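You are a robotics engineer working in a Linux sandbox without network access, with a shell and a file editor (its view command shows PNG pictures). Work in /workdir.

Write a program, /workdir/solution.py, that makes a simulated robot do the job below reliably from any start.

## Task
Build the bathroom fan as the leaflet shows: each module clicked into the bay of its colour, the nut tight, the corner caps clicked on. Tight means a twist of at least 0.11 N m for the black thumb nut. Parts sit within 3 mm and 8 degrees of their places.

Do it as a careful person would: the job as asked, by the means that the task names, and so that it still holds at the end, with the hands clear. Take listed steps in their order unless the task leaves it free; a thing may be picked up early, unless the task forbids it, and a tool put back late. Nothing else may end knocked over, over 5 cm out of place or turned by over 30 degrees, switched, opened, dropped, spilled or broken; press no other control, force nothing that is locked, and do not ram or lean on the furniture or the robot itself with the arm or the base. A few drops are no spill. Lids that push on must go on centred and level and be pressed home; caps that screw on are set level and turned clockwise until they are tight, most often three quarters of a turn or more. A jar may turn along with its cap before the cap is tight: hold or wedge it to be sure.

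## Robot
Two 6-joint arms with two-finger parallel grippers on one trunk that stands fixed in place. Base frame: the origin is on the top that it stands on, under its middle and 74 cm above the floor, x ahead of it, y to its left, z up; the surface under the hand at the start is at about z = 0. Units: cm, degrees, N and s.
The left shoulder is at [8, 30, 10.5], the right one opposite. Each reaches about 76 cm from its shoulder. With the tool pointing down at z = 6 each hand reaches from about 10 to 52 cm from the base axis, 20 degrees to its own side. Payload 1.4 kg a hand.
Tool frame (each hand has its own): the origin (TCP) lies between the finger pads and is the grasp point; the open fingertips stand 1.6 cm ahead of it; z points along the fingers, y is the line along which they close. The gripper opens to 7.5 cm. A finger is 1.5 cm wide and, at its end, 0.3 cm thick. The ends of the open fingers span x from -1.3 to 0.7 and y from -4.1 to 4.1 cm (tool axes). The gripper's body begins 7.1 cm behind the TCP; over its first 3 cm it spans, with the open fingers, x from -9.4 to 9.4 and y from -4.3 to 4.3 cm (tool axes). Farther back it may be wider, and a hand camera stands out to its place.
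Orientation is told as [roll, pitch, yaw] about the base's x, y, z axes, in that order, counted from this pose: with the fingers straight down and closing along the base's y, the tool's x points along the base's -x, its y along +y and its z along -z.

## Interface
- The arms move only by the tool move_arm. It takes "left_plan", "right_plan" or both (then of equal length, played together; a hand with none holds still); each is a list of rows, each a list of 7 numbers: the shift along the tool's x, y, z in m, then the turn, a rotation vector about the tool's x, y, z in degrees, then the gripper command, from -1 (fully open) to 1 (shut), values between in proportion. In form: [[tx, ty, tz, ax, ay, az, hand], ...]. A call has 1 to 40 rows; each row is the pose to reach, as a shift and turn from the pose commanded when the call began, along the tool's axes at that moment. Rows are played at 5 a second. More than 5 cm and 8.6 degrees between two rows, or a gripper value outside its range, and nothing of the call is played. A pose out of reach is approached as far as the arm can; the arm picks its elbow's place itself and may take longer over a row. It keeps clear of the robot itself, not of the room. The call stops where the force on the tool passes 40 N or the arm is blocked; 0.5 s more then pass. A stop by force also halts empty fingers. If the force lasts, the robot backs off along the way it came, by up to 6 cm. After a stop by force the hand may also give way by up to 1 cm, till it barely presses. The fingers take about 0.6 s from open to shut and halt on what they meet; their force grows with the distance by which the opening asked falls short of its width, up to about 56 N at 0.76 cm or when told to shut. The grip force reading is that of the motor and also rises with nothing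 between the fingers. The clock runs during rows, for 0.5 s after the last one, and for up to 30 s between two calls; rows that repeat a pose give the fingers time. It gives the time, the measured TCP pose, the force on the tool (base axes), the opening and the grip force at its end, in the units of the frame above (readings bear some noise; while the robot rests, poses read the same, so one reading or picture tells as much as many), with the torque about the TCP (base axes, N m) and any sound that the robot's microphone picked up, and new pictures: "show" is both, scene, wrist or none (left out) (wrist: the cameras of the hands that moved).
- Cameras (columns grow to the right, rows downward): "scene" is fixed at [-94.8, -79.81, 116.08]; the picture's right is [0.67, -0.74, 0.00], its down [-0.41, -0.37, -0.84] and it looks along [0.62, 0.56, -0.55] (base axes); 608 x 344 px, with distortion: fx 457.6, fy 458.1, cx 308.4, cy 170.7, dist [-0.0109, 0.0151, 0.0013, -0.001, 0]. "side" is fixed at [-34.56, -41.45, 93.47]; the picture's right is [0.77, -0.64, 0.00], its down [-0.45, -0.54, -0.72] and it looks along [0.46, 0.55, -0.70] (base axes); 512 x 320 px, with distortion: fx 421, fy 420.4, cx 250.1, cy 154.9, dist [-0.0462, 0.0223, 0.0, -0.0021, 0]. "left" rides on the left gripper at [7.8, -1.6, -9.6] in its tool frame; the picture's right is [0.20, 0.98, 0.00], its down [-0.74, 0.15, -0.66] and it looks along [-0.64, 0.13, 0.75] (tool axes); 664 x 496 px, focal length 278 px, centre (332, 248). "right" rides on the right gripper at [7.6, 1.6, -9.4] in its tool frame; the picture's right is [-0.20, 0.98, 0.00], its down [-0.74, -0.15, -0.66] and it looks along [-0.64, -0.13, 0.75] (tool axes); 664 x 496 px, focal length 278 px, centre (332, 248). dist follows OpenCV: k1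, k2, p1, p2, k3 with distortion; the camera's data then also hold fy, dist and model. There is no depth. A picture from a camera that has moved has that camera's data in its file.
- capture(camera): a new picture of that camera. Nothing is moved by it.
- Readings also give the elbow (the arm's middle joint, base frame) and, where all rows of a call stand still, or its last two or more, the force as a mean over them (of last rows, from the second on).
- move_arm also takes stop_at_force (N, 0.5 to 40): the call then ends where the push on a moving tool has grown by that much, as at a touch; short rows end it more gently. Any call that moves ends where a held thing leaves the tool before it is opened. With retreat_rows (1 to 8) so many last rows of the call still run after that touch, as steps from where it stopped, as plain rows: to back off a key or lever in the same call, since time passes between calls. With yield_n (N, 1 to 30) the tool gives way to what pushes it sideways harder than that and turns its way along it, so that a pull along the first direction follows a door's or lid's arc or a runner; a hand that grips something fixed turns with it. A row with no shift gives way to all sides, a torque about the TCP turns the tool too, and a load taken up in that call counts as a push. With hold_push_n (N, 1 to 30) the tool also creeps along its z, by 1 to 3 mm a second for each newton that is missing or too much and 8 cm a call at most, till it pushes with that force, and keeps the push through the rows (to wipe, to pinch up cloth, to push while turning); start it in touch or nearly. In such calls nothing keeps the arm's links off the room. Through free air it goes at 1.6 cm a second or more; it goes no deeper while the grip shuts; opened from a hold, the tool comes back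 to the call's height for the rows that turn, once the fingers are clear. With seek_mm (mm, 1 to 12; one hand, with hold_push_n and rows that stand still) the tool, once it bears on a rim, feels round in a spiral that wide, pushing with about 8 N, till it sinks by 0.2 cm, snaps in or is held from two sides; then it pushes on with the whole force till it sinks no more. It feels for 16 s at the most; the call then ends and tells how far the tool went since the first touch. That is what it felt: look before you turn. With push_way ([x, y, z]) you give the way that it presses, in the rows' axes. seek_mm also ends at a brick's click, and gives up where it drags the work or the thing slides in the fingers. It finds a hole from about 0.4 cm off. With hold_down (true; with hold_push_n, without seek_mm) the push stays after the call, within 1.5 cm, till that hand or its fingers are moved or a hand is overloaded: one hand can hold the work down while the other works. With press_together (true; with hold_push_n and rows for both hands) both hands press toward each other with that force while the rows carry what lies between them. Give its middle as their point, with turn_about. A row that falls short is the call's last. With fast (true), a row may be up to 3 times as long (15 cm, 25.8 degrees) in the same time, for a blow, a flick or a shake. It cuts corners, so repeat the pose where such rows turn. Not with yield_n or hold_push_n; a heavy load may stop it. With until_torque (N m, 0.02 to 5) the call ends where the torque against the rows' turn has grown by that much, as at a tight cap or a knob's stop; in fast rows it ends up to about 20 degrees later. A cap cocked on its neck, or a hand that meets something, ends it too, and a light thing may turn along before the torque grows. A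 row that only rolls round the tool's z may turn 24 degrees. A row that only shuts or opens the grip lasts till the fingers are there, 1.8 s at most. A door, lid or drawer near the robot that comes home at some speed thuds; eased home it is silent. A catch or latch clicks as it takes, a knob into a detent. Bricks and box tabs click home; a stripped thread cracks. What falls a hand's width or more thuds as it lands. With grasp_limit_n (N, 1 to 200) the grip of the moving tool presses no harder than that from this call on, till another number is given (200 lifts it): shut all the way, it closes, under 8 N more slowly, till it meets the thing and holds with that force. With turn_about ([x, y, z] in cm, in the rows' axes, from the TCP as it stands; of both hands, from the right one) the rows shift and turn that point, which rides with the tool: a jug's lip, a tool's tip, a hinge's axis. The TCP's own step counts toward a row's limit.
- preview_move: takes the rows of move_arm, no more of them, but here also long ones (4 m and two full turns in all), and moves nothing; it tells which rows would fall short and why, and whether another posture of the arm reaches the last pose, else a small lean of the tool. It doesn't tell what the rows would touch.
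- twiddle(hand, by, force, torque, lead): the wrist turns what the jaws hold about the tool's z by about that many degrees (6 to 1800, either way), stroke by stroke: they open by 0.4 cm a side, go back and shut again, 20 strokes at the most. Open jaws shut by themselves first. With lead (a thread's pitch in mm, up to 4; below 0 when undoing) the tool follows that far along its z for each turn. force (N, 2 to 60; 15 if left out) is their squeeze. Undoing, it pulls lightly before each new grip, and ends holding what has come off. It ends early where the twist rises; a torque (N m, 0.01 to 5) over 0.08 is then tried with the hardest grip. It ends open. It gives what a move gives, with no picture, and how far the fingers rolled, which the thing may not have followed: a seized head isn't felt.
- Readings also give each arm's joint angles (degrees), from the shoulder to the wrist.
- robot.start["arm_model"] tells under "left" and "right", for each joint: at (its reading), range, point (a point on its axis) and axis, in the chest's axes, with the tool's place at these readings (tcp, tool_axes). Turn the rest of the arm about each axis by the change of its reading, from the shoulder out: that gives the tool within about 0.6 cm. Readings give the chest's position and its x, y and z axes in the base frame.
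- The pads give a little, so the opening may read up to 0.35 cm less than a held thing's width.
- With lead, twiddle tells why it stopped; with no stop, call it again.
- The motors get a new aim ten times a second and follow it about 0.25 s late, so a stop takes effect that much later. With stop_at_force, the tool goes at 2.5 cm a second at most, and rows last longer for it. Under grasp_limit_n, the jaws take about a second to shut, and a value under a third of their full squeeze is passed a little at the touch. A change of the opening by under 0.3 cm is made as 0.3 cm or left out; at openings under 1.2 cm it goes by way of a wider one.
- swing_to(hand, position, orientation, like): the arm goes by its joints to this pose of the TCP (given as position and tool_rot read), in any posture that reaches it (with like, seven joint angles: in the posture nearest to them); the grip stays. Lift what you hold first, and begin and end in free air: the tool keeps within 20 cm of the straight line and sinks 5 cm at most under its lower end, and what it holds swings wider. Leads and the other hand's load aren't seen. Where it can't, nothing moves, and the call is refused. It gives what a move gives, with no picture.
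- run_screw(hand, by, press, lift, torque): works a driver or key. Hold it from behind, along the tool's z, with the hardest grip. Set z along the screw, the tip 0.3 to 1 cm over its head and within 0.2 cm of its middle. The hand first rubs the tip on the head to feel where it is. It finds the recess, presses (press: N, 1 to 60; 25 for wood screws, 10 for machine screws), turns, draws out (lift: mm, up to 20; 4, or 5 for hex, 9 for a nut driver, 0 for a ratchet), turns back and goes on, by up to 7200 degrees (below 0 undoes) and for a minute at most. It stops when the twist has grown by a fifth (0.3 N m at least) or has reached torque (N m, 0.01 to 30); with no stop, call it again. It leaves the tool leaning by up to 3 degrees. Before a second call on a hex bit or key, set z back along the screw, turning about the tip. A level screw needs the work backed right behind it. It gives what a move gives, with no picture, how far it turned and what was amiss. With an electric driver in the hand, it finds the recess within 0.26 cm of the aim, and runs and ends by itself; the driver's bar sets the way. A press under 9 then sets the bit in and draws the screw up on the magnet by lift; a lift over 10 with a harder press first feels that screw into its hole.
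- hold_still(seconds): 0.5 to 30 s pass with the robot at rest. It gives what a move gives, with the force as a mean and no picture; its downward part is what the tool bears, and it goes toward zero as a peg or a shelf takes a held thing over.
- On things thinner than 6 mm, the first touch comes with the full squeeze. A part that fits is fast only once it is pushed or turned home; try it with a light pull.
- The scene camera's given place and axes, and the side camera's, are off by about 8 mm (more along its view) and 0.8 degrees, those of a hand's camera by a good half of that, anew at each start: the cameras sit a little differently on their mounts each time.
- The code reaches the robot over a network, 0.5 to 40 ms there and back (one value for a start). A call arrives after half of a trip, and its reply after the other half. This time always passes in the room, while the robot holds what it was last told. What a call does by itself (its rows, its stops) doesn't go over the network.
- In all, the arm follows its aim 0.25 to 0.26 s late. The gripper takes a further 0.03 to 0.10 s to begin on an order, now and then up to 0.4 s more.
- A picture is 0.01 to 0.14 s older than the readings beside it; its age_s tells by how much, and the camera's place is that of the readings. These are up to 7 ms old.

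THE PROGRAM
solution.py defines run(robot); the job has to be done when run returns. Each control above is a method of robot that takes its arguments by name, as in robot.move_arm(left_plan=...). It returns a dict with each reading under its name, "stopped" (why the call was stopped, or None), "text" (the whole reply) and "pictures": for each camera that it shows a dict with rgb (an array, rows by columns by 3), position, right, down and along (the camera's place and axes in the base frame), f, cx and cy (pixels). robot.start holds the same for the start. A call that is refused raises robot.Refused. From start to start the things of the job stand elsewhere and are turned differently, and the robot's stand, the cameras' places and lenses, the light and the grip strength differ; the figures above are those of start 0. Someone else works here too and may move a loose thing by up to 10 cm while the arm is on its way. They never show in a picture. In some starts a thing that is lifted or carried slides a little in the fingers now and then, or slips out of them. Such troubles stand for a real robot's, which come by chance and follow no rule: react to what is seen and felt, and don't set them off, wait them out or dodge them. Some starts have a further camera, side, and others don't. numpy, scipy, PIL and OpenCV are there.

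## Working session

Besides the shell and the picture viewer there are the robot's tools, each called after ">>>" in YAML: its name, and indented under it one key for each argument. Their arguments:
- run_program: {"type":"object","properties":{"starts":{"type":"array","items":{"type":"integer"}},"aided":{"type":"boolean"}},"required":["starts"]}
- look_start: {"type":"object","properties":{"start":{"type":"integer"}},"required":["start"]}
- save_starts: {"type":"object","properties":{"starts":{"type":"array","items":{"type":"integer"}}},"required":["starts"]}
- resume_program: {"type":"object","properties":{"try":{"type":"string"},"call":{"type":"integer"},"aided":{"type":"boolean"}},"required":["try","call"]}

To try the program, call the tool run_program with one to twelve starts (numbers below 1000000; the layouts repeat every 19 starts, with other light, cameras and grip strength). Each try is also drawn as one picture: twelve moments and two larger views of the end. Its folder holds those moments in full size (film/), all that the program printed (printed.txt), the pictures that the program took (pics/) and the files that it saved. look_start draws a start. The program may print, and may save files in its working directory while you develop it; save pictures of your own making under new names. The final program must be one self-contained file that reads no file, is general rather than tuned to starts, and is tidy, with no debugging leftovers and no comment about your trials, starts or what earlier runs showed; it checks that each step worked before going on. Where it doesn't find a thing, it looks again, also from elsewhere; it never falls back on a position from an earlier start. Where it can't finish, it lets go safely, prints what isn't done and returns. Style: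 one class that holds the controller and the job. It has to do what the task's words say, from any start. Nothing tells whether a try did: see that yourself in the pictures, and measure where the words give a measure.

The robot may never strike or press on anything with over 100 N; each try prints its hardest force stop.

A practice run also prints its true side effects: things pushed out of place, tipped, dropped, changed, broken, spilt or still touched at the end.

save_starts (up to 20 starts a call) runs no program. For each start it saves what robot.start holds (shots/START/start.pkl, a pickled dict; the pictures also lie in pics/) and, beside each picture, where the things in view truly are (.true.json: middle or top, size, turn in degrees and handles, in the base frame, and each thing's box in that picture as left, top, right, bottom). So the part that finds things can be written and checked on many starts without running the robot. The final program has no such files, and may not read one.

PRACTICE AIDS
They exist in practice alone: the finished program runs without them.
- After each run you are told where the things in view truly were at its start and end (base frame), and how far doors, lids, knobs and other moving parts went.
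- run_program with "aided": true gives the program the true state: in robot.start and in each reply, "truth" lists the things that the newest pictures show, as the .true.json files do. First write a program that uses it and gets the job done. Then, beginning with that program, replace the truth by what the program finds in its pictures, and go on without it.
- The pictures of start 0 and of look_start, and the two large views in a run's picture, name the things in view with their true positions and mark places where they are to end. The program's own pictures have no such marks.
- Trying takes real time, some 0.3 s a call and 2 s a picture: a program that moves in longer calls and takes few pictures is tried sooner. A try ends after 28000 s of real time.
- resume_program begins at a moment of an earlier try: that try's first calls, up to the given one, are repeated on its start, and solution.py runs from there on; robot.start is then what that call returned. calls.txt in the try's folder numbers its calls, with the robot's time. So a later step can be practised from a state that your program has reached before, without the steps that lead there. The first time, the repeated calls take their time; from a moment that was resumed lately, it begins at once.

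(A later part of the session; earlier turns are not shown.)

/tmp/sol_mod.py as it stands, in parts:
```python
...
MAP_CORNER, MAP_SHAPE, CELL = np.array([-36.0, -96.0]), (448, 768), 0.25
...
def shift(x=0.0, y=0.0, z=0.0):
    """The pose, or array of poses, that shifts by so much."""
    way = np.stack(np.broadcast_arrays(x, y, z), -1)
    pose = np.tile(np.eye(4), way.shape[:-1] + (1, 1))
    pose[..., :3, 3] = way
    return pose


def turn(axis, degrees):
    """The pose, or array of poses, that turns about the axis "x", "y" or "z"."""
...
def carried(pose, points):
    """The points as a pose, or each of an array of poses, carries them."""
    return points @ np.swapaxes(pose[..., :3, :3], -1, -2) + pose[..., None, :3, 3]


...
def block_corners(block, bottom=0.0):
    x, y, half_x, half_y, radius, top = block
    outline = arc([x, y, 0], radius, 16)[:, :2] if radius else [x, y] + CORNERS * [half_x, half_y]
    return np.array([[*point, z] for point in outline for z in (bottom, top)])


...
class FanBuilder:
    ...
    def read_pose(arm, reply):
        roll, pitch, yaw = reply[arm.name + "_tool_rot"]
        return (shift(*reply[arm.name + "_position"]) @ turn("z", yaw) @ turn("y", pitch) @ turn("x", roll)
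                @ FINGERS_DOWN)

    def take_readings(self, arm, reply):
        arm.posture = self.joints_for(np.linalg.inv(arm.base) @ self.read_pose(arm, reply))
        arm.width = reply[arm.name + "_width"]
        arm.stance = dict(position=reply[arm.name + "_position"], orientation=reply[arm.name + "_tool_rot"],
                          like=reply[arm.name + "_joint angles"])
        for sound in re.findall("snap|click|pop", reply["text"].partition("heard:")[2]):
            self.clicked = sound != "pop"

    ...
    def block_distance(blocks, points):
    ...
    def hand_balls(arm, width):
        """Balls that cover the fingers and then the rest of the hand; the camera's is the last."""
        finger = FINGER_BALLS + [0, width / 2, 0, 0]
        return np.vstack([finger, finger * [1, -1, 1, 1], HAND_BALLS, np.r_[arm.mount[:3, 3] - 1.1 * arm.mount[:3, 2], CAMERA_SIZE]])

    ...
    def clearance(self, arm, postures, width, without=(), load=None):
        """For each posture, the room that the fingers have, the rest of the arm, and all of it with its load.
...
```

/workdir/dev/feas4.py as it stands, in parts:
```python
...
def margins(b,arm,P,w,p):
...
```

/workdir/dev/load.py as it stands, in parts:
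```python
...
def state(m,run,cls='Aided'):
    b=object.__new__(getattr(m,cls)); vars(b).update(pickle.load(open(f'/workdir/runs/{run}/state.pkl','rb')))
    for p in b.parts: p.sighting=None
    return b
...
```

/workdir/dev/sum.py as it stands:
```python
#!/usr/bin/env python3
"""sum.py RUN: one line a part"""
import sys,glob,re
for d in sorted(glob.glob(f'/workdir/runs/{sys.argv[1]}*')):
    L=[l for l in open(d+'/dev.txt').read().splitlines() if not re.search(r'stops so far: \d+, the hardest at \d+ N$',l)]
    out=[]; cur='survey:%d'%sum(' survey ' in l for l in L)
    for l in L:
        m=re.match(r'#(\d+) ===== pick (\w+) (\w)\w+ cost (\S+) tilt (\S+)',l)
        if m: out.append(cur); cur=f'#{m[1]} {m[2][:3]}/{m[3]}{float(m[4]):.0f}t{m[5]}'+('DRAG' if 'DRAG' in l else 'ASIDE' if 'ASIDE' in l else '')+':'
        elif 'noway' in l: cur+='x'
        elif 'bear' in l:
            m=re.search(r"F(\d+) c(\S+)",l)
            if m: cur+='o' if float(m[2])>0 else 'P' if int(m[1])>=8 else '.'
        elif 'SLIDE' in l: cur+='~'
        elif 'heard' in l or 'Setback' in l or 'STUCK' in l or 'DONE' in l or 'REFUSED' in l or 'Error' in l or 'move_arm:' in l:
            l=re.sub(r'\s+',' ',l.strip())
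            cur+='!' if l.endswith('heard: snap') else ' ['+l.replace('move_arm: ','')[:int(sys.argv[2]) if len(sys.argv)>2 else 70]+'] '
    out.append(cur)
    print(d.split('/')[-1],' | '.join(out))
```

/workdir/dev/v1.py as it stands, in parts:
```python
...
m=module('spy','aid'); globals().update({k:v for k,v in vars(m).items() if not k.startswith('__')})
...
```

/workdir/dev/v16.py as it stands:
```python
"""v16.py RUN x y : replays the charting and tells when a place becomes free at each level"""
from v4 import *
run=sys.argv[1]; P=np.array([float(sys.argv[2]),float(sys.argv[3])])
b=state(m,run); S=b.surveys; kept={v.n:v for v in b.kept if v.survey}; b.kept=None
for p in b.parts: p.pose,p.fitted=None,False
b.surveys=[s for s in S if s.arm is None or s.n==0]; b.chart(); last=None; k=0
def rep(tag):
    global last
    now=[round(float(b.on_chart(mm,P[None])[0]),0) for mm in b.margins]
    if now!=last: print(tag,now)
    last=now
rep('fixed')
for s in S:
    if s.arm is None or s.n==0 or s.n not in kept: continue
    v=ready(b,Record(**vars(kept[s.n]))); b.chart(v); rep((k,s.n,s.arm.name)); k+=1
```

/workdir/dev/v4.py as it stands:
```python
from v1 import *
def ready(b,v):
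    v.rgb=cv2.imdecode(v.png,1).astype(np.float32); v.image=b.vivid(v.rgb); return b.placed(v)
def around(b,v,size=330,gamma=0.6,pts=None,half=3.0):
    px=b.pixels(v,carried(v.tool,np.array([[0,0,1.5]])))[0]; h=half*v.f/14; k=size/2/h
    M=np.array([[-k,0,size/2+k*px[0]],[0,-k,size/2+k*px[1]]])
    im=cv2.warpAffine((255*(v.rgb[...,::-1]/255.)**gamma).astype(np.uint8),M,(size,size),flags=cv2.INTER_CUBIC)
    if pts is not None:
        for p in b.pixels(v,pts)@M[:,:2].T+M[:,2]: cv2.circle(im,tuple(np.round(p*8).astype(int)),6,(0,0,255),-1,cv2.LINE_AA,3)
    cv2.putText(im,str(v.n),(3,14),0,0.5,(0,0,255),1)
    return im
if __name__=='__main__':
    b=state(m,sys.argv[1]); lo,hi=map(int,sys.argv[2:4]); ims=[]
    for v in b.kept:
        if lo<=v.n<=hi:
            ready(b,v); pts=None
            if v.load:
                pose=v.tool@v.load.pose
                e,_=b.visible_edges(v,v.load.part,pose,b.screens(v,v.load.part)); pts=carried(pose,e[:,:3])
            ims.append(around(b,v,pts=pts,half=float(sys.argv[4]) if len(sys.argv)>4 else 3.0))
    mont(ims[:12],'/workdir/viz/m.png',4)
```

View /workdir/viz/m.png

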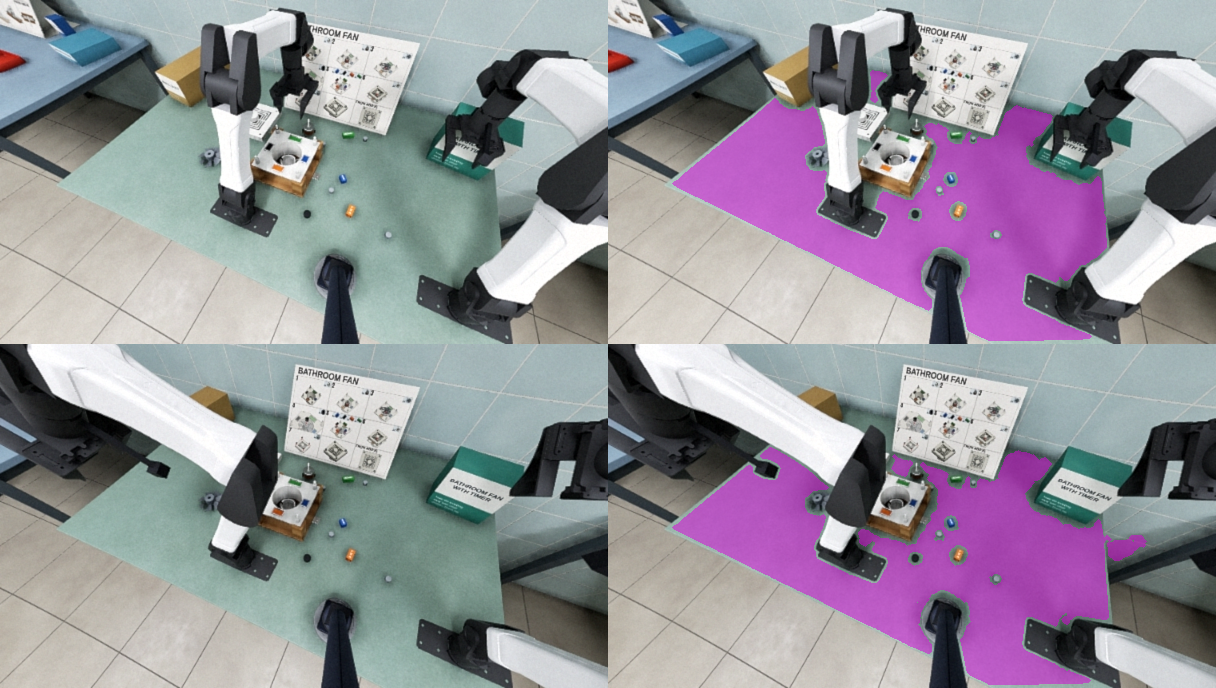

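```bash
cd /workdir/dev; python3 v16.py 047_start168 45.5 -34; python3 - <<'EOF'
from v4 import *
b=state(m,'047_start168'); L=log('047_start168'); a=b.arms[1]
print([ (v.n,v.arm.name) for v in b.kept if v.survey])
b.take_readings(a,L[41][2]); T=b.read_pose(a,L[41][2]); hb=b.hand_balls(a,7.5); c=carried(T,hb[:,:3])
blk=np.array([[52,-27,-99,8.5,5.5,0,17.]]); d=b.block_distance(blk,c)-hb[:,3]; k=d.argmin(); print(hb[k],c[k],d[k], a.posture)
print(b.clearance(a,a.posture[None],7.5), b.estimate[a.unknowns].round(1))
im=np.hstack([np.uint8(np.clip(128+mm*25,0,255))[::-1,::-1] for mm in b.margins[1:3]]); im=cv2.resize(im,None,fx=4,fy=4,interpolation=0); im=cv2.cvtColor(im,cv2.COLOR_GRAY2BGR)
H,W=b.margins[0].shape
for k2 in range(2):
  for p in carried(shift(52,-27)@turn('z',-99),block_corners((0,0,8.5,5.5,0,17))):
    q=p[:2]-MAP_CORNER; cv2.circle(im,(int(4*(W-1-q[1]+k2*W)),int(4*(H-1-q[0]))),3,(0,0,255),-1)
  q=c[k][:2]-MAP_CORNER; cv2.circle(im,(int(4*(W-1-q[1]+k2*W)),int(4*(H-1-q[0]))),3,(0,255,0),-1)
cv2.imwrite('/workdir/viz/m.png',im)
EOF
```

```text
fixed [-2.0, -2.0, -2.0, -2.0]
(1, 11, 'left') [-1.0, -1.0, -1.0, -1.0]
[(9, 'left'), (11, 'left'), (14, 'left'), (17, 'left'), (19, 'left'), (21, 'left'), (23, 'left'), (25, 'left'), (31, 'right'), (35, 'left'), (37, 'left'), (41, 'right'), (46, 'left'), (48, 'left')]
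[-8.5   5.05 -5.7   1.25] [ 43.78 -33.64  16.11] 0.32579517364501953 [ -9.59   6.56 103.53  60.81  -8.27  -9.25]
namespace(fingers=array([4.97]), body=array([10.05]), own=array([9.03]), all=array([4.97]), wary=array([-1.25])) [0. 0. 0. 0. 0. 0. 0. 0. 0. 0. 0. 0. 0. 0. 0. 0. 0. 0. 0. 0.]
```

View /workdir/viz/m.png

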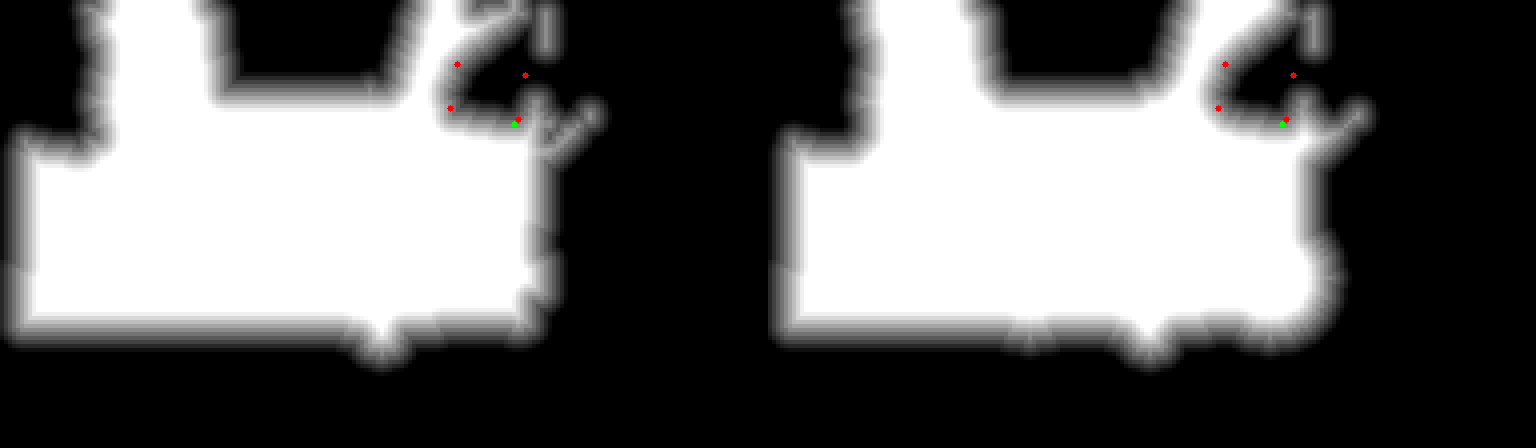

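```bash
cd /workdir; ls -d runs/0[3-4]*_start* | wc -l; for f in runs/0[2-4]*_start*/dev.txt; do awk -v f=$(basename $(dirname $f)) '/===== pick/{p=$4} /held thing left|crack|heard: pop|isn.t held/{print f, p, substr($0,1,110)}' $f; done; echo; cat runs/0{35,38,40,43,46,47}_start*/dev.txt | grep Setback | sort | uniq -c | sort -rn
```

```text
118
020_start0 black Setback: the black part isn't held as it should be
020_start0 black Setback: the black part isn't held as it should be
020_start0 black Setback: the black part isn't held as it should be
020_start0 black Setback: the black part isn't held as it should be
020_start0 black Setback: the black part isn't held as it should be
020_start0 black Setback: the black part isn't held as it should be
020_start0 black Setback: the black part isn't held as it should be
020_start0 black Setback: the black part isn't held as it should be
021_start0 motor   #62 move_arm: stopped in row 4 (left hand): the held thing left the tool; the commanded pose is now the meas
021_start0 motor Setback: the motor part isn't held as it should be
022_start2 orange   #492 move_arm: heard: pop
022_start5 black Setback: the black part isn't held as it should be
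022_start5 black Setback: the black part isn't held as it should be
022_start5 black Setback: the black part isn't held as it should be
022_start5 black Setback: the black part isn't held as it should be
022_start5 black Setback: the black part isn't held as it should be
022_start5 black Setback: the black part isn't held as it should be
022_start5 black Setback: the black part isn't held as it should be
032_start2 orange   #500 move_arm: heard: pop
035_start105 green   #515 move_arm: heard: thud | stopped in row 7 (left hand): the held thing left the tool; the commanded pose 
035_start107 motor   #94 move_arm: stopped in row 4 (left hand): the held thing left the tool; the commanded pose is now the meas
035_start107 motor Setback: the motor part isn't held as it should be
039_start136 motor   #303 move_arm: heard: thud | stopped in row 19 (left hand): the held thing left the tool; the commanded pose
040_start131 blue   #426 move_arm: heard: thud | stopped in row 6 (left hand): the held thing left the tool; the commanded pose 
040_start141 motor   #50 move_arm: heard: thud | stopped in row 8 (left hand): the held thing left the tool; the commanded pose i
043_start150 motor   #53 move_arm: stopped in row 5 (left hand): the held thing left the tool; the commanded pose is now the meas
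043_start154 motor   #78 move_arm: heard: thud, thud | stopped in row 11 (left hand): the held thing left the tool; the commanded
044_start150 motor Setback: the motor part isn't held as it should be
046_start162 orange   #507 move_arm: heard: pop
046_start163 impeller   #63 move_arm: heard: thud | stopped in row 5 (left hand): the held thing left the tool; the commanded pose i
046_start166 blue   #441 move_arm: heard: pop

     17 Setback: a pose is out of reach
     14 Setback: the cap part isn't where it was
      8 Setback: the fingers didn't get hold of the black part
      8 Setback: the cap part has moved
      8 Setback: the arm was stopped on its way
      6 Setback: the blue part isn't where it was
      5 Setback: the motor part has moved
      4 Setback: the nut part doesn't go in
      4 Setback: the motor part isn't where it was
      4 Setback: the impeller part isn't where it was
      3 Setback: the orange part has moved
      3 Setback: the grille part isn't where it was
      3 Setback: no clear way leads to the housing
      2 Setback: the green part isn't where it was
      2 Setback: the black part isn't where it was
      1 Setback: the nut part isn't where it was
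      1 Setback: the nut part has moved
      1 Setback: the motor part isn't held as it should be
      1 Setback: the motor part doesn't go in
      1 Setback: the impeller part has moved
      1 Setback: the grille part has moved
      1 Setback: the green part has moved
      1 Setback: the fingers didn't get hold of the nut part
      1 Setback: the fingers didn't get hold of the green part
      1 Setback: the fingers didn't get hold of the blue part
      1 Setback: the cap part doesn't go in
      1 Setback: the blue part has moved
      1 Setback: the blue part doesn't go in
      1 Setback: the black part doesn't go in
```

```bash
cd /workdir; for r in 035 038 039 040 043; do python3 dev/sum.py $r 200 | grep -E "STUCK|held thing" | cut -c1-900; done
```

```text
035_start105 survey:22 | #52 mot/l3t10:..P | #72 imp/l0t0:....P | #93 nut/l0t0: [Setback: the fingers didn't get hold of the nut part]  | #105 nut/l0t0:..P | #433 blu/l0t0:..ooPP!P | #458 bla/l0t0:..o.P!P | #481 ora/l1t0:..ooP!P | #504 gre/l4t0: [#515 heard: thud | stopped in row 7 (left hand): the held thing left the tool; the commanded pose is now the measured one]  [Setback: the arm was stopped on its way]  | #520 gre/l2t5:..o.PP!P | #546 gri/l0t0:..P | #565 cap/l5t5:.o.!P | #585 cap/l6t20:..!P | #605 cap/l3t0:.o.!P | #626 cap/l3t0: [Setback: the cap part has moved]  | #629 cap/l3t0:.o.!P [DONE t=1223] 
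035_start106 survey:22 [#1 swing_to: heard: thud]  | #46 mot/l4t10:.o.P | #65 imp/l3t5:...P | #86 nut/l1t5:..P | #429 blu/r2t5:..PP!P | #453 bla/r5t25:..!o. | #475 ora/r7t30:..oo.PP!P [#504 right hand out of reach, approached as far as the arm can: row 1 (row 1: the arm can't take that pose from this posture; short by 0.0 cm and 3.0 degrees)]  | #506 gre/l4t20:..oo.ooPPPP [#539 left hand out of reach, approached as far as the arm can: row 1 (row 1: the arm can't take that pose from this posture; short by 0.0 cm and 3.0 degrees)] PPPPPPPPPPPP [STUCK] 
035_start107 survey:19 | #39 mot/l4t10:.oo.oo.oo [Setback: the motor part doesn't go in] . | #85 mot/l2t10: [#94 stopped in row 4 (left hand): the held thing left the tool; the commanded pose is now the measured one]  [Setback: the motor part isn't held as it should be]  | #99 mot/l2t10:.o.P | #121 imp/l0t0:.o...P | #143 nut/l3t0:..ooP | #472 blu/l0t0:..oo.PP!P | #496 bla/l4t0:...P!P | #520 ora/l1t0:...P!P | #544 gre/l1t0: [Setback: the green part isn't where it was]  | #552 gre/l2t0:...PP!P | #577 gri/l0t0:.o.P | #596 cap/l4t0:.o.!P | #615 cap/l3t0:...!P | #635 cap/l3t0:..!P | #653 cap/l3t0:..!P [DONE t=1355] 
038_start125 survey:44 [#1 swing_to: heard: thud]  | #31 mot/l3t10:..P | #49 imp/l2t5: [Setback: the impeller part isn't where it was]  | #56 imp/l2t10:...P | #75 nut/l1t5:..oP | #418 blu/r2t5:...PP!P | #441 bla/r5t20: [Setback: the black part isn't where it was]  [#466 stops so far: 1, the hardest at 40 N | stopped in row 9 (right hand): the force on the tool passed its limit at 40 N (the readings are from after the stop); the commanded pose is now the measured]  [Setback: the arm was stopped on its way]  [#472 stops so far: 2, the hardest at 45 N | stopped in row 13 (right hand): the force on the tool passed its limit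 at 45 N (the readings are from after the stop); the commanded pose is now the measure]  [Setback: the arm was stopped on its way]  | #480 bla/r5t20: [Setback: the fingers didn't get hold of the black part]  | #500 bla/r7t20: [Setback: the fingers didn't get hold of the bl
039_start136 survey:102 | #48 mot/l4t10:.oo.oo.oo.oo.oo [Setback: the motor part doesn't go in] . | #114 mot/l3t10:~~.oo.oo.oo.oo.oo [Setback: the motor part doesn't go in] . | #177 mot/l3t10:.oo.oo.oo.oo.oo [Setback: the motor part doesn't go in] . | #241 mot/l4t10:.oo.oo.oo.oo.oo [Setback: the motor part doesn't go in] . | #291 mot/l3t10: [#303 heard: thud | stopped in row 19 (left hand): the held thing left the tool; the commanded pose is now the measured one]  [Setback: the arm was stopped on its way]  [#364 the left forearm leant on something, up to 10 N]  [#366 the left forearm leant on something, up to 8 N]  [#429 the left forearm leant on something, up to 5 N]  [#430 the left forearm leant on something, up to 9 N]  [#432 the left forearm leant on something, up to 14 N]  [STUCK] 
040_start131 survey:30 | #42 mot/l3t10:.o.P | #64 imp/l0t0:.o...P | #88 nut/l1t0:..P | #416 blu/l3t0: [#426 heard: thud | stopped in row 6 (left hand): the held thing left the tool; the commanded pose is now the measured one]  [Setback: the arm was stopped on its way]  | #430 blu/l8t5: [Setback: the blue part isn't where it was]  | #450 blu/l11t5: [Setback: the blue part isn't where it was]  | #460 blu/l15t5: [Setback: the blue part isn't where it was]  | #470 blu/l13t10:..PP!Pxxxx | #498 bla/l22t31DRAG: | #514 bla/l1t5:...P!P | #539 ora/l1t0:...P!P | #561 gre/l1t0: [Setback: no clear way leads to the housing] . | #584 gre/l1t0:..PP!P | #608 gri/l1t0:..P | #628 cap/l4t5:.o.!P | #648 cap/l7t0:...!P | #668 cap/l5t5:..!P |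 #688 cap/l4t10:..!P [DONE t=1403] 
040_start141 survey:94 | #40 mot/l2t10: [#50 heard: thud | stopped in row 8 (left hand): the held thing left the tool; the commanded pose is now the measured one]  [Setback: the arm was stopped on its way]  [STUCK] 
043_start150 survey:14 | #43 mot/l3t10: [#53 stopped in row 5 (left hand): the held thing left the tool; the commanded pose is now the measured one]  [Setback: the arm was stopped on its way]  [#63 left hand out of reach, approached as far as the arm can: row 1 (row 1: the arm would meet the robot's body; short by 0.3 cm and 0.0 degrees)]  [STUCK] 
043_start154 survey:30 | #67 mot/l3t10: [#78 heard: thud, thud | stopped in row 11 (left hand): the held thing left the tool; the commanded pose is now the measured one]  [Setback: the arm was stopped on its way] . | #104 mot/l3t10:..P | #125 imp/l0t0:....P | #147 nut/l0t0:..oP | #474 blu/l3t15:..PP!P | #497 bla/l0t0:...P!P | #520 ora/l2t0:...P!P | #544 gre/l1t0:..PP!P | #566 gri/l1t0:.o.P | #586 cap/l8t5:...!P | #606 cap/l4t0:...!P | #627 cap/l4t10:..!Pxxx | #648 cap/l23t40DRAG: | #664 cap/l4t5:..!P [DONE t=1376] 
```

```bash
cd /workdir; cat layouts.txt | cut -c1-260 | head -24; grep -l "leant" runs/04*/dev.txt
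```

```text
== start 0 L [39.82, 29.51, 10.92] [-0.6, 0.7, 0.1] R [38.9, -22.14, 12.74] [-0.3, 0.1, 0.1] chest [-0.0, -0.01, 10.52] sh [6.0, 30.0, -4.09] [6.0, -30.0, -4.09]
   scene [-94.8  -79.81 116.08] (344, 608, 3) L 278.4 (496, 664, 3) R 278.4 [-34.56 -41.45  93.47]
     fan motor [15.5, 42.9, 3.6] [4.9, 4.2, 7.2] 175.0 0 
     grey impeller [20.5, 63.3, 1.2] [8.3, 8.6, 2.4] 104.0 0 
     fan grille [32.7, 47.2, 1.9] [16.0, 16.0, 3.8] -83.0 0 
     green timer module [18.1, -9.2, 0.9] [4.2, 1.8, 1.7] -92.0 0 
     orange terminal block [30.6, 6.7, 0.9] [3.2, 1.8, 1.7] 16.0 0 
     black capacitor [11.6, 6.5, 0.9] [1.8, 2.9, 1.7] -110.0 0 
     blue damp sensor [29.2, -12.7, 0.9] [1.8, 2.4, 1.7] -71.0 0 
     black thumb nut [7.8, 16.1, 0.7] [2.2, 2.2, 1.4] 176.0 0 
     grey corner cap [18.1, 6.4, 0.7] [1.6, 1.6, 1.4] -106.0 0 
     grey corner cap [26.0, 1.7, 0.7] [1.6, 1.6, 1.4] 71.0 0 
     grey corner cap [30.5, 2.7, 0.7] [1.6, 1.6, 1.4] -82.0 0 
     grey corner cap [28.5, 11.9, 0.7] [1.6, 1.6, 1.4] 161.0 0 
     fan carton [52.0, -27.0, 8.5] [17.0, 11.0, 17.0] -99.0 0 
     fan housing [26.5, 25.0, 5.9] [16.0, 16.0, 9.8] -90.0 0 
     leaflet [57.6, 18.7, 13.3] [42.0, 19.3, 26.5] -103.0 0 
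== start 1 L [39.44, 29.51, 12.05] [-0.5, 1.5, 0.2] R [38.81, -22.11, 12.61] [-0.3, 0.6, 0.2] chest [-0.01, -0.02, 10.51] sh [6.0, 30.0, -4.09] [6.0, -30.0, -4.09]
   scene [-10.3    4.6   62.07] (344, 608, 3) L 278.4 (496, 664, 3) R 278.4 False
     fan motor [12.3, 14.4, 3.6] [4.9, 4.2, 7.2] 134.0 0 
     grey impeller [22.3, 70.7, 1.2] [8.3, 8.6, 2.4] -177.0 0 
     fan grille [26.6, 51.1, 1.9] [16.0, 16.0, 3.8] -76.0 0 
     green timer module [42.0, 33.9, 0.9] [4.2, 1.8, 1.7] -145.0 0 
     orange terminal block [32.8, 5.2, 0.9] [3.2, 1.8, 1.7] -164.0 0 
```

>>> run_program:
  starts: [180,181,182,183,184,185,186,187,188,189,190,191]

```text
start 180: the program ran to its end; ended at 1187 s after 615 calls; force stops 0; side effects: none; picture: runs/048_start180/film.png
truly, at the start (base frame, cm): fan motor middle [53.2, -36.2, 3.6], turned 152.0 degrees; grey impeller middle [55.3, -62.8, 1.2], turned 67.0 degrees; fan grille middle [33.2, -52.5, 1.9], turned -43.0 degrees; green timer module middle [20.8, -13.2, 0.9], turned 178.0 degrees; orange terminal block middle [39.0, -17.7, 0.9], turned 36.0 degrees; black capacitor middle [33.0, -16.5, 0.9], turned -42.0 degrees; blue damp sensor middle [12.4, -20.8, 0.9], turned 22.0 degrees; black thumb nut middle [12.4, -34.4, 0.7], turned -91.0 degrees; grey corner cap middle [26.3, -14.8, 0.7], turned -145.0 degrees; grey corner cap middle [14.8, -15.0, 0.7], turned 142.0 degrees; grey corner cap middle [24.4, -9.1, 0.7], turned -22.0 degrees; grey corner cap middle [29.5, -6.7, 0.7], turned 128.0 degrees; leaflet middle [1.3, -53.2, 13.3], turned 134.0 degrees; fan housing middle [27.2, -29.3, 5.9], turned 135.0 degrees
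truly, at the end (base frame, cm): fan motor middle [27.2, -29.3, 5.4], turned 133.0 degrees; grey impeller middle [27.3, -29.4, 6.7], turned 149.0 degrees; fan grille middle [27.3, -29.3, 9.5], turned -45.0 degrees; orange terminal block middle [31.6, -25.0, 8.3], turned -45.0 degrees; black capacitor middle [31.6, -33.7, 8.3], turned -45.0 degrees; blue damp sensor middle [22.9, -25.0, 8.3], turned -45.0 degrees; black thumb nut middle [27.2, -29.3, 8.6], turned -106.0 degrees; grey corner cap middle [27.3, -38.7, 10.5], turned 80.0 degrees; grey corner cap middle [36.6, -29.3, 10.5], turned 97.0 degrees; grey corner cap middle [17.9, -29.4, 10.5], turned -66.0 degrees; grey corner cap middle [27.2, -20.0, 10.5], turned 113.0 degrees; leaflet middle [1.3, -53.2, 13.3], turned 134.0 degrees; fan housing middle [27.2, -29.3, 5.9], turned 135.0 degrees
DONE t=1187

start 181: the program ran to its end; ended at 1271 s after 658 calls; force stops 0; side effects: none; picture: runs/048_start181/film.png
truly, at the start (base frame, cm): fan motor middle [40.5, 26.4, 3.6], turned 70.0 degrees; grey impeller middle [12.8, 59.6, 1.2], turned 46.0 degrees; fan grille middle [32.7, 46.1, 1.9], turned -119.0 degrees; green timer module middle [39.3, 16.7, 0.9], turned 51.0 degrees; orange terminal block middle [38.3, -0.9, 0.9], turned 36.0 degrees; black capacitor middle [29.2, 9.8, 0.9], turned -111.0 degrees; blue damp sensor middle [20.2, 5.6, 0.9], turned -122.0 degrees; black thumb nut middle [35.7, 11.6, 0.7], turned -165.0 degrees; grey corner cap middle [11.0, 4.5, 0.7], turned 154.0 degrees; grey corner cap middle [19.9, -14.5, 0.7], turned 101.0 degrees; grey corner cap middle [43.5, -10.2, 0.7], turned 68.0 degrees; grey corner cap middle [48.1, 6.0, 0.7], turned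 162.0 degrees; fan carton middle [52.0, -27.0, 8.5], turned -99.0 degrees; fan housing middle [26.5, 25.0, 5.9], turned -90.0 degrees; leaflet middle [62.0, 34.1, 13.3], turned -88.0 degrees
truly, at the end (base frame, cm): fan motor middle [26.5, 25.0, 5.4], turned -92.0 degrees; grey impeller middle [26.4, 25.1, 6.7], turned -46.0 degrees; fan grille middle [26.5, 24.9, 9.5], turned 180.0 degrees; green timer module middle [32.6, 24.9, 8.3], turned -91.0 degrees; black capacitor middle [26.5, 31.1, 8.3], turned -92.0 degrees; grey corner cap middle [33.1, 31.5, 10.5], turned -115.0 degrees; grey corner cap middle [19.9, 18.4, 10.5], turned -139.0 degrees; grey corner cap middle [33.1, 18.3, 10.5], turned 102.0 degrees; fan carton middle [52.0, -27.0, 8.5], turned -99.0 degrees; fan housing middle [26.5, 25.0, 5.9], turned -90.0 degrees
DONE t=1271

start 182: the program ran to its end; ended at 1449 s after 677 calls; force stops 0; side effects: none; picture: runs/048_start182/film.png
truly, at the start (base frame, cm): fan motor middle [44.3, 19.3, 3.6], turned 59.0 degrees; grey impeller middle [51.2, 16.6, 1.2], turned -158.0 degrees; fan grille middle [58.8, -4.8, 1.9], turned -170.0 degrees; green timer module middle [37.4, 16.4, 0.9], turned -43.0 degrees; orange terminal block middle [8.0, -2.8, 0.9], turned -108.0 degrees; black capacitor middle [30.8, -10.1, 0.9], turned 7.0 degrees; blue damp sensor middle [1.9, 9.3, 0.9], turned 100.0 degrees; black thumb nut middle [23.6, 21.2, 0.7], turned 52.0 degrees; grey corner cap middle [41.4, -11.0, 0.7], turned 165.0 degrees; fan housing middle [35.0, 3.5, 5.9], turned -180.0 degrees
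truly, at the end (base frame, cm): fan motor middle [34.9, 3.6, 5.4], turned -2.0 degrees; grey impeller middle [35.0, 3.5, 6.7], turned 180.0 degrees; fan grille middle [34.9, 3.6, 9.5], turned -180.0 degrees; grey corner cap middle [41.6, -3.0, 10.5], turned 67.0 degrees; fan housing middle [34.9, 3.6, 5.9], turned -180.0 degrees
DONE t=1449

start 183: the program ran to its end; ended at 1501 s after 728 calls; force stops 0; side effects: none; picture: runs/048_start183/film.png
truly, at the start (base frame, cm): fan motor middle [2.7, 43.3, 3.6], turned 60.0 degrees; grey impeller middle [21.3, 65.5, 1.2], turned -146.0 degrees; fan grille middle [33.5, 47.1, 1.9], turned -91.0 degrees; green timer module middle [27.9, 3.3, 0.9], turned -4.0 degrees; orange terminal block middle [29.6, -2.6, 0.9], turned -132.0 degrees; black capacitor middle [40.7, 28.9, 0.9], turned 172.0 degrees; blue damp sensor middle [28.9, 7.8, 0.9], turned -152.0 degrees; black thumb nut middle [40.3, 22.5, 0.7], turned 67.0 degrees; grey corner cap middle [36.6, 11.5, 0.7], turned 163.0 degrees; grey corner cap middle [39.3, 4.9, 0.7], turned -27.0 degrees; grey corner cap middle [21.1, -3.3, 0.7], turned 113.0 degrees; grey corner cap middle [35.7, -2.0, 0.7], turned 62.0 degrees; fan carton middle [52.1, -26.8, 8.5], turned -99.0 degrees; fan housing middle [26.5, 25.0, 5.9], turned -90.0 degrees; leaflet middle [57.4, 26.8, 13.3], turned -85.0 degrees
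truly, at the end (base frame, cm): fan motor middle [26.5, 24.9, 5.4], turned -92.0 degrees; grey impeller middle [26.5, 24.9, 6.7], turned 122.0 degrees; fan grille middle [26.6, 25.0, 9.5], turned -180.0 degrees; green timer module middle [32.7, 25.0, 8.3], turned -90.0 degrees; grey corner cap middle [33.1, 31.6, 10.5], turned -77.0 degrees; grey corner cap middle [19.9, 18.3, 10.5], turned 143.0 degrees; grey corner cap middle [33.1, 18.4, 10.5], turned 92.0 degrees; fan carton middle [52.1, -26.8, 8.5], turned -99.0 degrees; fan housing middle [26.5, 25.0, 5.9], turned -90.0 degrees
DONE t=1501

start 184: the program ran to its end; ended at 1179 s after 627 calls; force stops 0; side effects: none; picture: runs/048_start184/film.png
truly, at the start (base frame, cm): fan motor middle [17.6, 46.6, 3.6], turned 41.0 degrees; grey impeller middle [30.9, 64.9, 1.2], turned 89.0 degrees; fan grille middle [34.6, 47.9, 1.9], turned 81.0 degrees; green timer module middle [17.4, -9.5, 0.9], turned 92.0 degrees; orange terminal block middle [23.4, 10.9, 0.9], turned 4.0 degrees; black capacitor middle [40.2, 23.4, 0.9], turned 162.0 degrees; blue damp sensor middle [35.9, 7.5, 0.9], turned -141.0 degrees; black thumb nut middle [7.3, 13.7, 0.7], turned -77.0 degrees; grey corner cap middle [28.9, 10.9, 0.7], turned 83.0 degrees; grey corner cap middle [39.0, -16.4, 0.7], turned 92.0 degrees; grey corner cap middle [11.7, -2.9, 0.7], turned 74.0 degrees; grey corner cap middle [21.6, 5.9, 0.7], turned 178.0 degrees; fan carton middle [52.1, -26.8, 8.5], turned -99.0 degrees; fan housing middle [26.5, 25.0, 5.9], turned -90.0 degrees; leaflet middle [61.8, 12.9, 13.3], turned -90.0 degrees
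truly, at the end (base frame, cm): fan motor middle [26.5, 25.0, 5.4], turned -92.0 degrees; grey impeller middle [26.4, 25.1, 6.7], turned -30.0 degrees; fan grille middle [26.5, 25.1, 9.5], turned 90.0 degrees; green timer module middle [32.6, 25.1, 8.3], turned 90.0 degrees; black capacitor middle [26.5, 31.2, 8.3], turned 90.0 degrees; grey corner cap middle [33.1, 18.5, 10.5], turned 122.0 degrees; grey corner cap middle [33.1, 31.7, 10.5], turned 164.0 degrees; grey corner cap middle [19.9, 18.5, 10.5], turned -152.0 degrees; fan carton middle [52.1, -26.8, 8.5], turned -99.0 degrees; fan housing middle [26.5, 25.1, 5.9], turned -90.0 degrees
DONE t=1179

start 185: the program ran to its end; ended at 1167 s after 609 calls; force stops 0; side effects: none; picture: runs/048_start185/film.png
truly, at the start (base frame, cm): fan motor middle [21.6, 63.4, 3.6], turned 178.0 degrees; grey impeller middle [13.0, 53.6, 1.2], turned 34.0 degrees; fan grille middle [36.7, 49.9, 1.9], turned 93.0 degrees; green timer module middle [45.3, 19.7, 0.9], turned -141.0 degrees; orange terminal block middle [31.0, 11.7, 0.9], turned 110.0 degrees; black capacitor middle [25.6, 4.0, 0.9], turned -108.0 degrees; blue damp sensor middle [23.4, -2.5, 0.9], turned 18.0 degrees; black thumb nut middle [43.7, 7.7, 0.7], turned 65.0 degrees; grey corner cap middle [13.9, 19.0, 0.7], turned -51.0 degrees; grey corner cap middle [31.6, -0.1, 0.7], turned 129.0 degrees; grey corner cap middle [38.6, 6.5, 0.7], turned -16.0 degrees; grey corner cap middle [41.4, 26.8, 0.7], turned -154.0 degrees; fan carton middle [52.0, -27.0, 8.5], turned -99.0 degrees; fan housing middle [26.5, 25.0, 5.9], turned -90.0 degrees; leaflet middle [60.9, 25.0, 13.3], turned -90.0 degrees
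truly, at the end (base frame, cm): fan motor middle [26.5, 25.0, 5.4], turned 88.0 degrees; grey impeller middle [26.6, 25.0, 6.7], turned -119.0 degrees; fan grille middle [26.6, 24.9, 9.5], turned 90.0 degrees; green timer module middle [32.7, 24.9, 8.3], turned -90.0 degrees; grey corner cap middle [33.1, 18.3, 10.5], turned -53.0 degrees; grey corner cap middle [33.2, 31.5, 10.5], turned -172.0 degrees; grey corner cap middle [19.9, 18.4, 10.5], turned -95.0 degrees; fan carton middle [52.0, -27.0, 8.5], turned -99.0 degrees; fan housing middle [26.5, 25.0, 5.9], turned -90.0 degrees
DONE t=1167

start 186: the program ran to its end; ended at 1248 s after 658 calls; force stops 0; side effects: none; picture: runs/048_start186/film.png
truly, at the start (base frame, cm): fan motor middle [16.0, 47.2, 3.6], turned 169.0 degrees; grey impeller middle [24.6, 67.5, 1.2], turned 178.0 degrees; fan grille middle [33.9, 47.7, 1.9], turned -64.0 degrees; green timer module middle [29.6, -4.4, 0.9], turned -41.0 degrees; orange terminal block middle [45.1, -6.4, 0.9], turned -93.0 degrees; black capacitor middle [9.4, 18.0, 0.9], turned -149.0 degrees; blue damp sensor middle [32.7, 10.5, 0.9], turned -165.0 degrees; black thumb nut middle [22.9, -2.2, 0.7], turned -72.0 degrees; grey corner cap middle [15.9, 24.5, 0.7], turned 177.0 degrees; grey corner cap middle [31.5, 6.4, 0.7], turned -10.0 degrees; grey corner cap middle [24.2, 11.1, 0.7], turned 27.0 degrees; grey corner cap middle [22.6, 1.9, 0.7], turned -155.0 degrees; fan carton middle [52.0, -26.9, 8.5], turned -99.0 degrees; fan housing middle [26.5, 25.0, 5.9], turned -90.0 degrees; leaflet middle [58.8, 23.3, 13.3], turned -93.0 degrees
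truly, at the end (base frame, cm): fan motor middle [26.5, 25.0, 5.4], turned 88.0 degrees; grey impeller middle [26.6, 24.9, 6.7], turned 85.0 degrees; fan grille middle [26.6, 25.1, 9.5], turned -90.0 degrees; green timer module middle [32.7, 25.1, 8.3], turned -89.0 degrees; orange terminal block middle [20.4, 25.1, 8.3], turned -90.0 degrees; black capacitor middle [26.5, 31.2, 8.3], turned -90.0 degrees; blue damp sensor middle [26.5, 18.9, 8.3], turned 90.0 degrees; black thumb nut middle [26.5, 25.0, 8.6], turned -39.0 degrees; grey corner cap middle [33.1, 31.7, 10.5], turned -153.0 degrees; grey corner cap middle [33.1, 18.5, 10.5], turned 39.0 degrees; grey corner cap middle [19.9, 18.5, 10.5], turned 26.0 degrees; grey corner cap middle [19.9, 31.7, 10.5], turned -87.0 degrees; fan carton middle [52.0, -26.9, 8.5], turned -99.0 degrees; fan housing middle [26.5, 25.1, 5.9], turned -90.0 degrees
DONE t=1248

start 187: the program ran to its end; ended at 1136 s after 607 calls; force stops 0; side effects: none; picture: runs/048_start187/film.png
truly, at the start (base frame, cm): fan motor middle [43.4, 24.6, 3.6], turned -70.0 degrees; grey impeller middle [19.7, 51.3, 1.2], turned 151.0 degrees; fan grille middle [40.8, 46.6, 1.9], turned 90.0 degrees; green timer module middle [47.3, 10.3, 0.9], turned 117.0 degrees; orange terminal block middle [18.7, 1.1, 0.9], turned 176.0 degrees; blue damp sensor middle [28.4, 6.5, 0.9], turned 129.0 degrees; black thumb nut middle [13.0, 12.6, 0.7], turned 141.0 degrees; grey corner cap middle [15.9, -10.5, 0.7], turned -89.0 degrees; grey corner cap middle [23.0, 8.6, 0.7], turned 46.0 degrees; grey corner cap middle [39.8, 17.4, 0.7], turned 90.0 degrees; grey corner cap middle [48.0, 4.0, 0.7], turned 42.0 degrees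; fan carton middle [52.0, -27.0, 8.5], turned -99.0 degrees; fan housing middle [26.5, 25.0, 5.9], turned -90.0 degrees; leaflet middle [62.6, 18.6, 13.3], turned -89.0 degrees
truly, at the end (base frame, cm): grey impeller middle [26.4, 24.9, 6.7], turned 56.0 degrees; fan grille middle [26.5, 25.0, 9.5], turned 90.0 degrees; green timer module middle [32.6, 25.0, 8.3], turned 90.0 degrees; black capacitor middle [26.5, 31.2, 8.3], turned -90.0 degrees; grey corner cap middle [33.1, 31.6, 10.5], turned 1.0 degrees; grey corner cap middle [19.8, 18.4, 10.5], turned -1.0 degrees; grey corner cap middle [33.0, 18.4, 10.5], turned 71.0 degrees; fan carton middle [52.0, -27.0, 8.5], turned -99.0 degrees; fan housing middle [26.5, 25.0, 5.9], turned -90.0 degrees
DONE t=1136

start 188: the program ran to its end; ended at 1280 s after 666 calls; force stops 0; side effects: none; picture: runs/048_start188/film.png
truly, at the start (base frame, cm): fan motor middle [13.7, 46.5, 3.6], turned -21.0 degrees; grey impeller middle [20.7, 66.9, 1.2], turned 53.0 degrees; fan grille middle [27.0, 48.5, 1.9], turned -89.0 degrees; green timer module middle [19.7, -12.7, 0.9], turned -13.0 degrees; orange terminal block middle [15.5, 4.8, 0.9], turned 5.0 degrees; black capacitor middle [11.6, 23.3, 0.9], turned 16.0 degrees; blue damp sensor middle [41.7, 24.6, 0.9], turned 9.0 degrees; black thumb nut middle [25.1, -12.7, 0.7], turned 14.0 degrees; grey corner cap middle [31.2, -10.6, 0.7], turned -51.0 degrees; grey corner cap middle [41.6, 34.5, 0.7], turned -1.0 degrees; grey corner cap middle [42.2, 20.5, 0.7], turned -157.0 degrees; grey corner cap middle [24.7, 5.5, 0.7], turned -63.0 degrees; fan carton middle [52.0, -27.0, 8.5], turned -99.0 degrees; fan housing middle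 [26.5, 25.0, 5.9], turned -90.0 degrees; leaflet middle [58.8, 29.6, 13.3], turned -100.0 degrees
truly, at the end (base frame, cm): fan motor middle [26.5, 24.9, 5.4], turned -92.0 degrees; grey impeller middle [26.4, 25.0, 6.7], turned -40.0 degrees; fan grille middle [26.5, 24.9, 9.5], turned -180.0 degrees; green timer module middle [32.6, 25.0, 8.3], turned -89.0 degrees; blue damp sensor middle [26.5, 18.8, 8.3], turned -90.0 degrees; grey corner cap middle [33.1, 31.6, 10.5], turned 13.0 degrees; grey corner cap middle [33.1, 18.4, 10.5], turned -120.0 degrees; grey corner cap middle [19.9, 18.3, 10.5], turned -97.0 degrees; fan carton middle [52.0, -27.0, 8.5], turned -99.0 degrees; fan housing middle [26.5, 25.0, 5.9], turned -90.0 degrees
DONE t=1280

start 189: the program ran to its end; ended at 1173 s after 620 calls; force stops 1, the hardest at 40 N; side effects: none; picture: runs/048_start189/film.png
truly, at the start (base frame, cm): fan motor middle [42.4, 32.3, 3.6], turned -78.0 degrees; grey impeller middle [13.3, 55.6, 1.2], turned -105.0 degrees; fan grille middle [40.4, 51.6, 1.9], turned -47.0 degrees; green timer module middle [33.2, -4.6, 0.9], turned -33.0 degrees; orange terminal block middle [28.1, 0.7, 0.9], turned -152.0 degrees; black capacitor middle [11.5, -1.0, 0.9], turned -51.0 degrees; blue damp sensor middle [16.7, -6.1, 0.9], turned 45.0 degrees; black thumb nut middle [41.7, 23.4, 0.7], turned -131.0 degrees; grey corner cap middle [36.8, 13.4, 0.7], turned -169.0 degrees; grey corner cap middle [30.5, 9.6, 0.7], turned 116.0 degrees; grey corner cap middle [26.4, 5.1, 0.7], turned 39.0 degrees; grey corner cap middle [38.6, -10.8, 0.7], turned 176.0 degrees; fan carton middle [52.0, -27.0, 8.5], turned -99.0 degrees;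 fan housing middle [26.5, 25.0, 5.9], turned -90.0 degrees; leaflet middle [57.9, 15.4, 13.3], turned -94.0 degrees
truly, at the end (base frame, cm): fan motor middle [26.5, 24.9, 5.4], turned 88.0 degrees; grey impeller middle [26.6, 24.9, 6.7], turned 166.0 degrees; fan grille middle [26.6, 24.9, 9.5], turned -90.0 degrees; green timer module middle [32.7, 25.0, 8.3], turned -90.0 degrees; orange terminal block middle [20.4, 25.0, 8.3], turned -91.0 degrees; blue damp sensor middle [26.5, 18.8, 8.3], turned 90.0 degrees; grey corner cap middle [33.1, 31.6, 10.5], turned -109.0 degrees; grey corner cap middle [19.9, 18.4, 10.5], turned 116.0 degrees; grey corner cap middle [33.1, 18.4, 10.5], turned -92.0 degrees; fan carton middle [52.0, -27.0, 8.5], turned -99.0 degrees; fan housing middle [26.5, 25.0, 5.9], turned -90.0 degrees
DONE t=1173

start 190: the program ran to its end; ended at 1213 s after 638 calls; force stops 0; side effects: none; picture: runs/048_start190/film.png
truly, at the start (base frame, cm): fan motor middle [15.5, 42.9, 3.6], turned 175.0 degrees; grey impeller middle [20.5, 63.3, 1.2], turned 104.0 degrees; fan grille middle [32.7, 47.2, 1.9], turned -83.0 degrees; green timer module middle [18.1, -9.2, 0.9], turned -92.0 degrees; orange terminal block middle [30.6, 6.7, 0.9], turned 16.0 degrees; black capacitor middle [11.6, 6.5, 0.9], turned -110.0 degrees; blue damp sensor middle [29.2, -12.7, 0.9], turned -71.0 degrees; black thumb nut middle [7.8, 16.1, 0.7], turned 176.0 degrees; grey corner cap middle [18.1, 6.4, 0.7], turned -106.0 degrees; grey corner cap middle [26.0, 1.7, 0.7], turned 71.0 degrees; grey corner cap middle [30.5, 2.7, 0.7], turned -82.0 degrees; grey corner cap middle [28.5, 11.9, 0.7], turned 161.0 degrees;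 fan carton middle [52.0, -27.0, 8.5], turned -99.0 degrees; fan housing middle [26.5, 25.0, 5.9], turned -90.0 degrees; leaflet middle [57.6, 18.7, 13.3], turned -103.0 degrees
truly, at the end (base frame, cm): fan motor middle [26.6, 25.1, 5.4], turned 88.0 degrees; grey impeller middle [26.5, 25.1, 6.7], turned 7.0 degrees; fan grille middle [26.5, 25.0, 9.5], turned -90.0 degrees; green timer module middle [32.7, 25.0, 8.3], turned -91.0 degrees; orange terminal block middle [20.4, 25.0, 8.3], turned 90.0 degrees; black capacitor middle [26.6, 31.2, 8.3], turned -91.0 degrees; blue damp sensor middle [26.6, 18.9, 8.3], turned -90.0 degrees; black thumb nut middle [26.6, 25.1, 8.6], turned -179.0 degrees; grey corner cap middle [33.2, 18.4, 10.5], turned -106.0 degrees; grey corner cap middle [33.2, 31.6, 10.5], turned 131.0 degrees; grey corner cap middle [20.0, 31.6, 10.5], turned -21.0 degrees; grey corner cap middle [20.0, 18.4, 10.5], turned 160.0 degrees; fan carton middle [52.0, -27.0, 8.5], turned -99.0 degrees; fan housing middle [26.6, 25.0, 5.9], turned -90.0 degrees
DONE t=1212

start 191: the program ran to its end; ended at 1259 s after 630 calls; force stops 0; side effects: none; picture: runs/048_start191/film.png
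truly, at the start (base frame, cm): fan motor middle [12.3, 14.4, 3.6], turned 134.0 degrees; grey impeller middle [22.3, 70.7, 1.2], turned -177.0 degrees; fan grille middle [26.6, 51.1, 1.9], turned -76.0 degrees; green timer module middle [42.0, 33.9, 0.9], turned -145.0 degrees; orange terminal block middle [32.8, 5.2, 0.9], turned -164.0 degrees; black capacitor middle [39.6, 5.2, 0.9], turned 2.0 degrees; blue damp sensor middle [0.5, 19.5, 0.9], turned -130.0 degrees; black thumb nut middle [37.7, 12.1, 0.7], turned 112.0 degrees; grey corner cap middle [39.8, 0.0, 0.7], turned 98.0 degrees; grey corner cap middle [14.3, -1.0, 0.7], turned 162.0 degrees; grey corner cap middle [25.8, 3.0, 0.7], turned 105.0 degrees; grey corner cap middle [13.7, 8.1, 0.7], turned 164.0 degrees; fan carton middle [52.0, -27.0, 8.5], turned -99.0 degrees; fan housing middle [26.5, 25.0, 5.9], turned -90.0 degrees; leaflet middle [58.7, 24.0, 13.3], turned -96.0 degrees
truly, at the end (base frame, cm): fan motor middle [26.5, 25.0, 5.4], turned 88.0 degrees; grey impeller middle [26.5, 25.0, 6.7], turned 120.0 degrees; fan grille middle [26.5, 25.0, 9.5], turned -90.0 degrees; green timer module middle [32.6, 25.0, 8.3], turned 89.0 degrees; black capacitor middle [26.4, 31.2, 8.3], turned 90.0 degrees; grey corner cap middle [33.1, 18.4, 10.5], turned 129.0 degrees; grey corner cap middle [33.0, 31.6, 10.5], turned -107.0 degrees; grey corner cap middle [19.9, 18.4, 10.5], turned -166.0 degrees; fan carton middle [52.0, -27.0, 8.5], turned -99.0 degrees; fan housing middle [26.5, 25.0, 5.9], turned -90.0 degrees
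DONE t=1259
```

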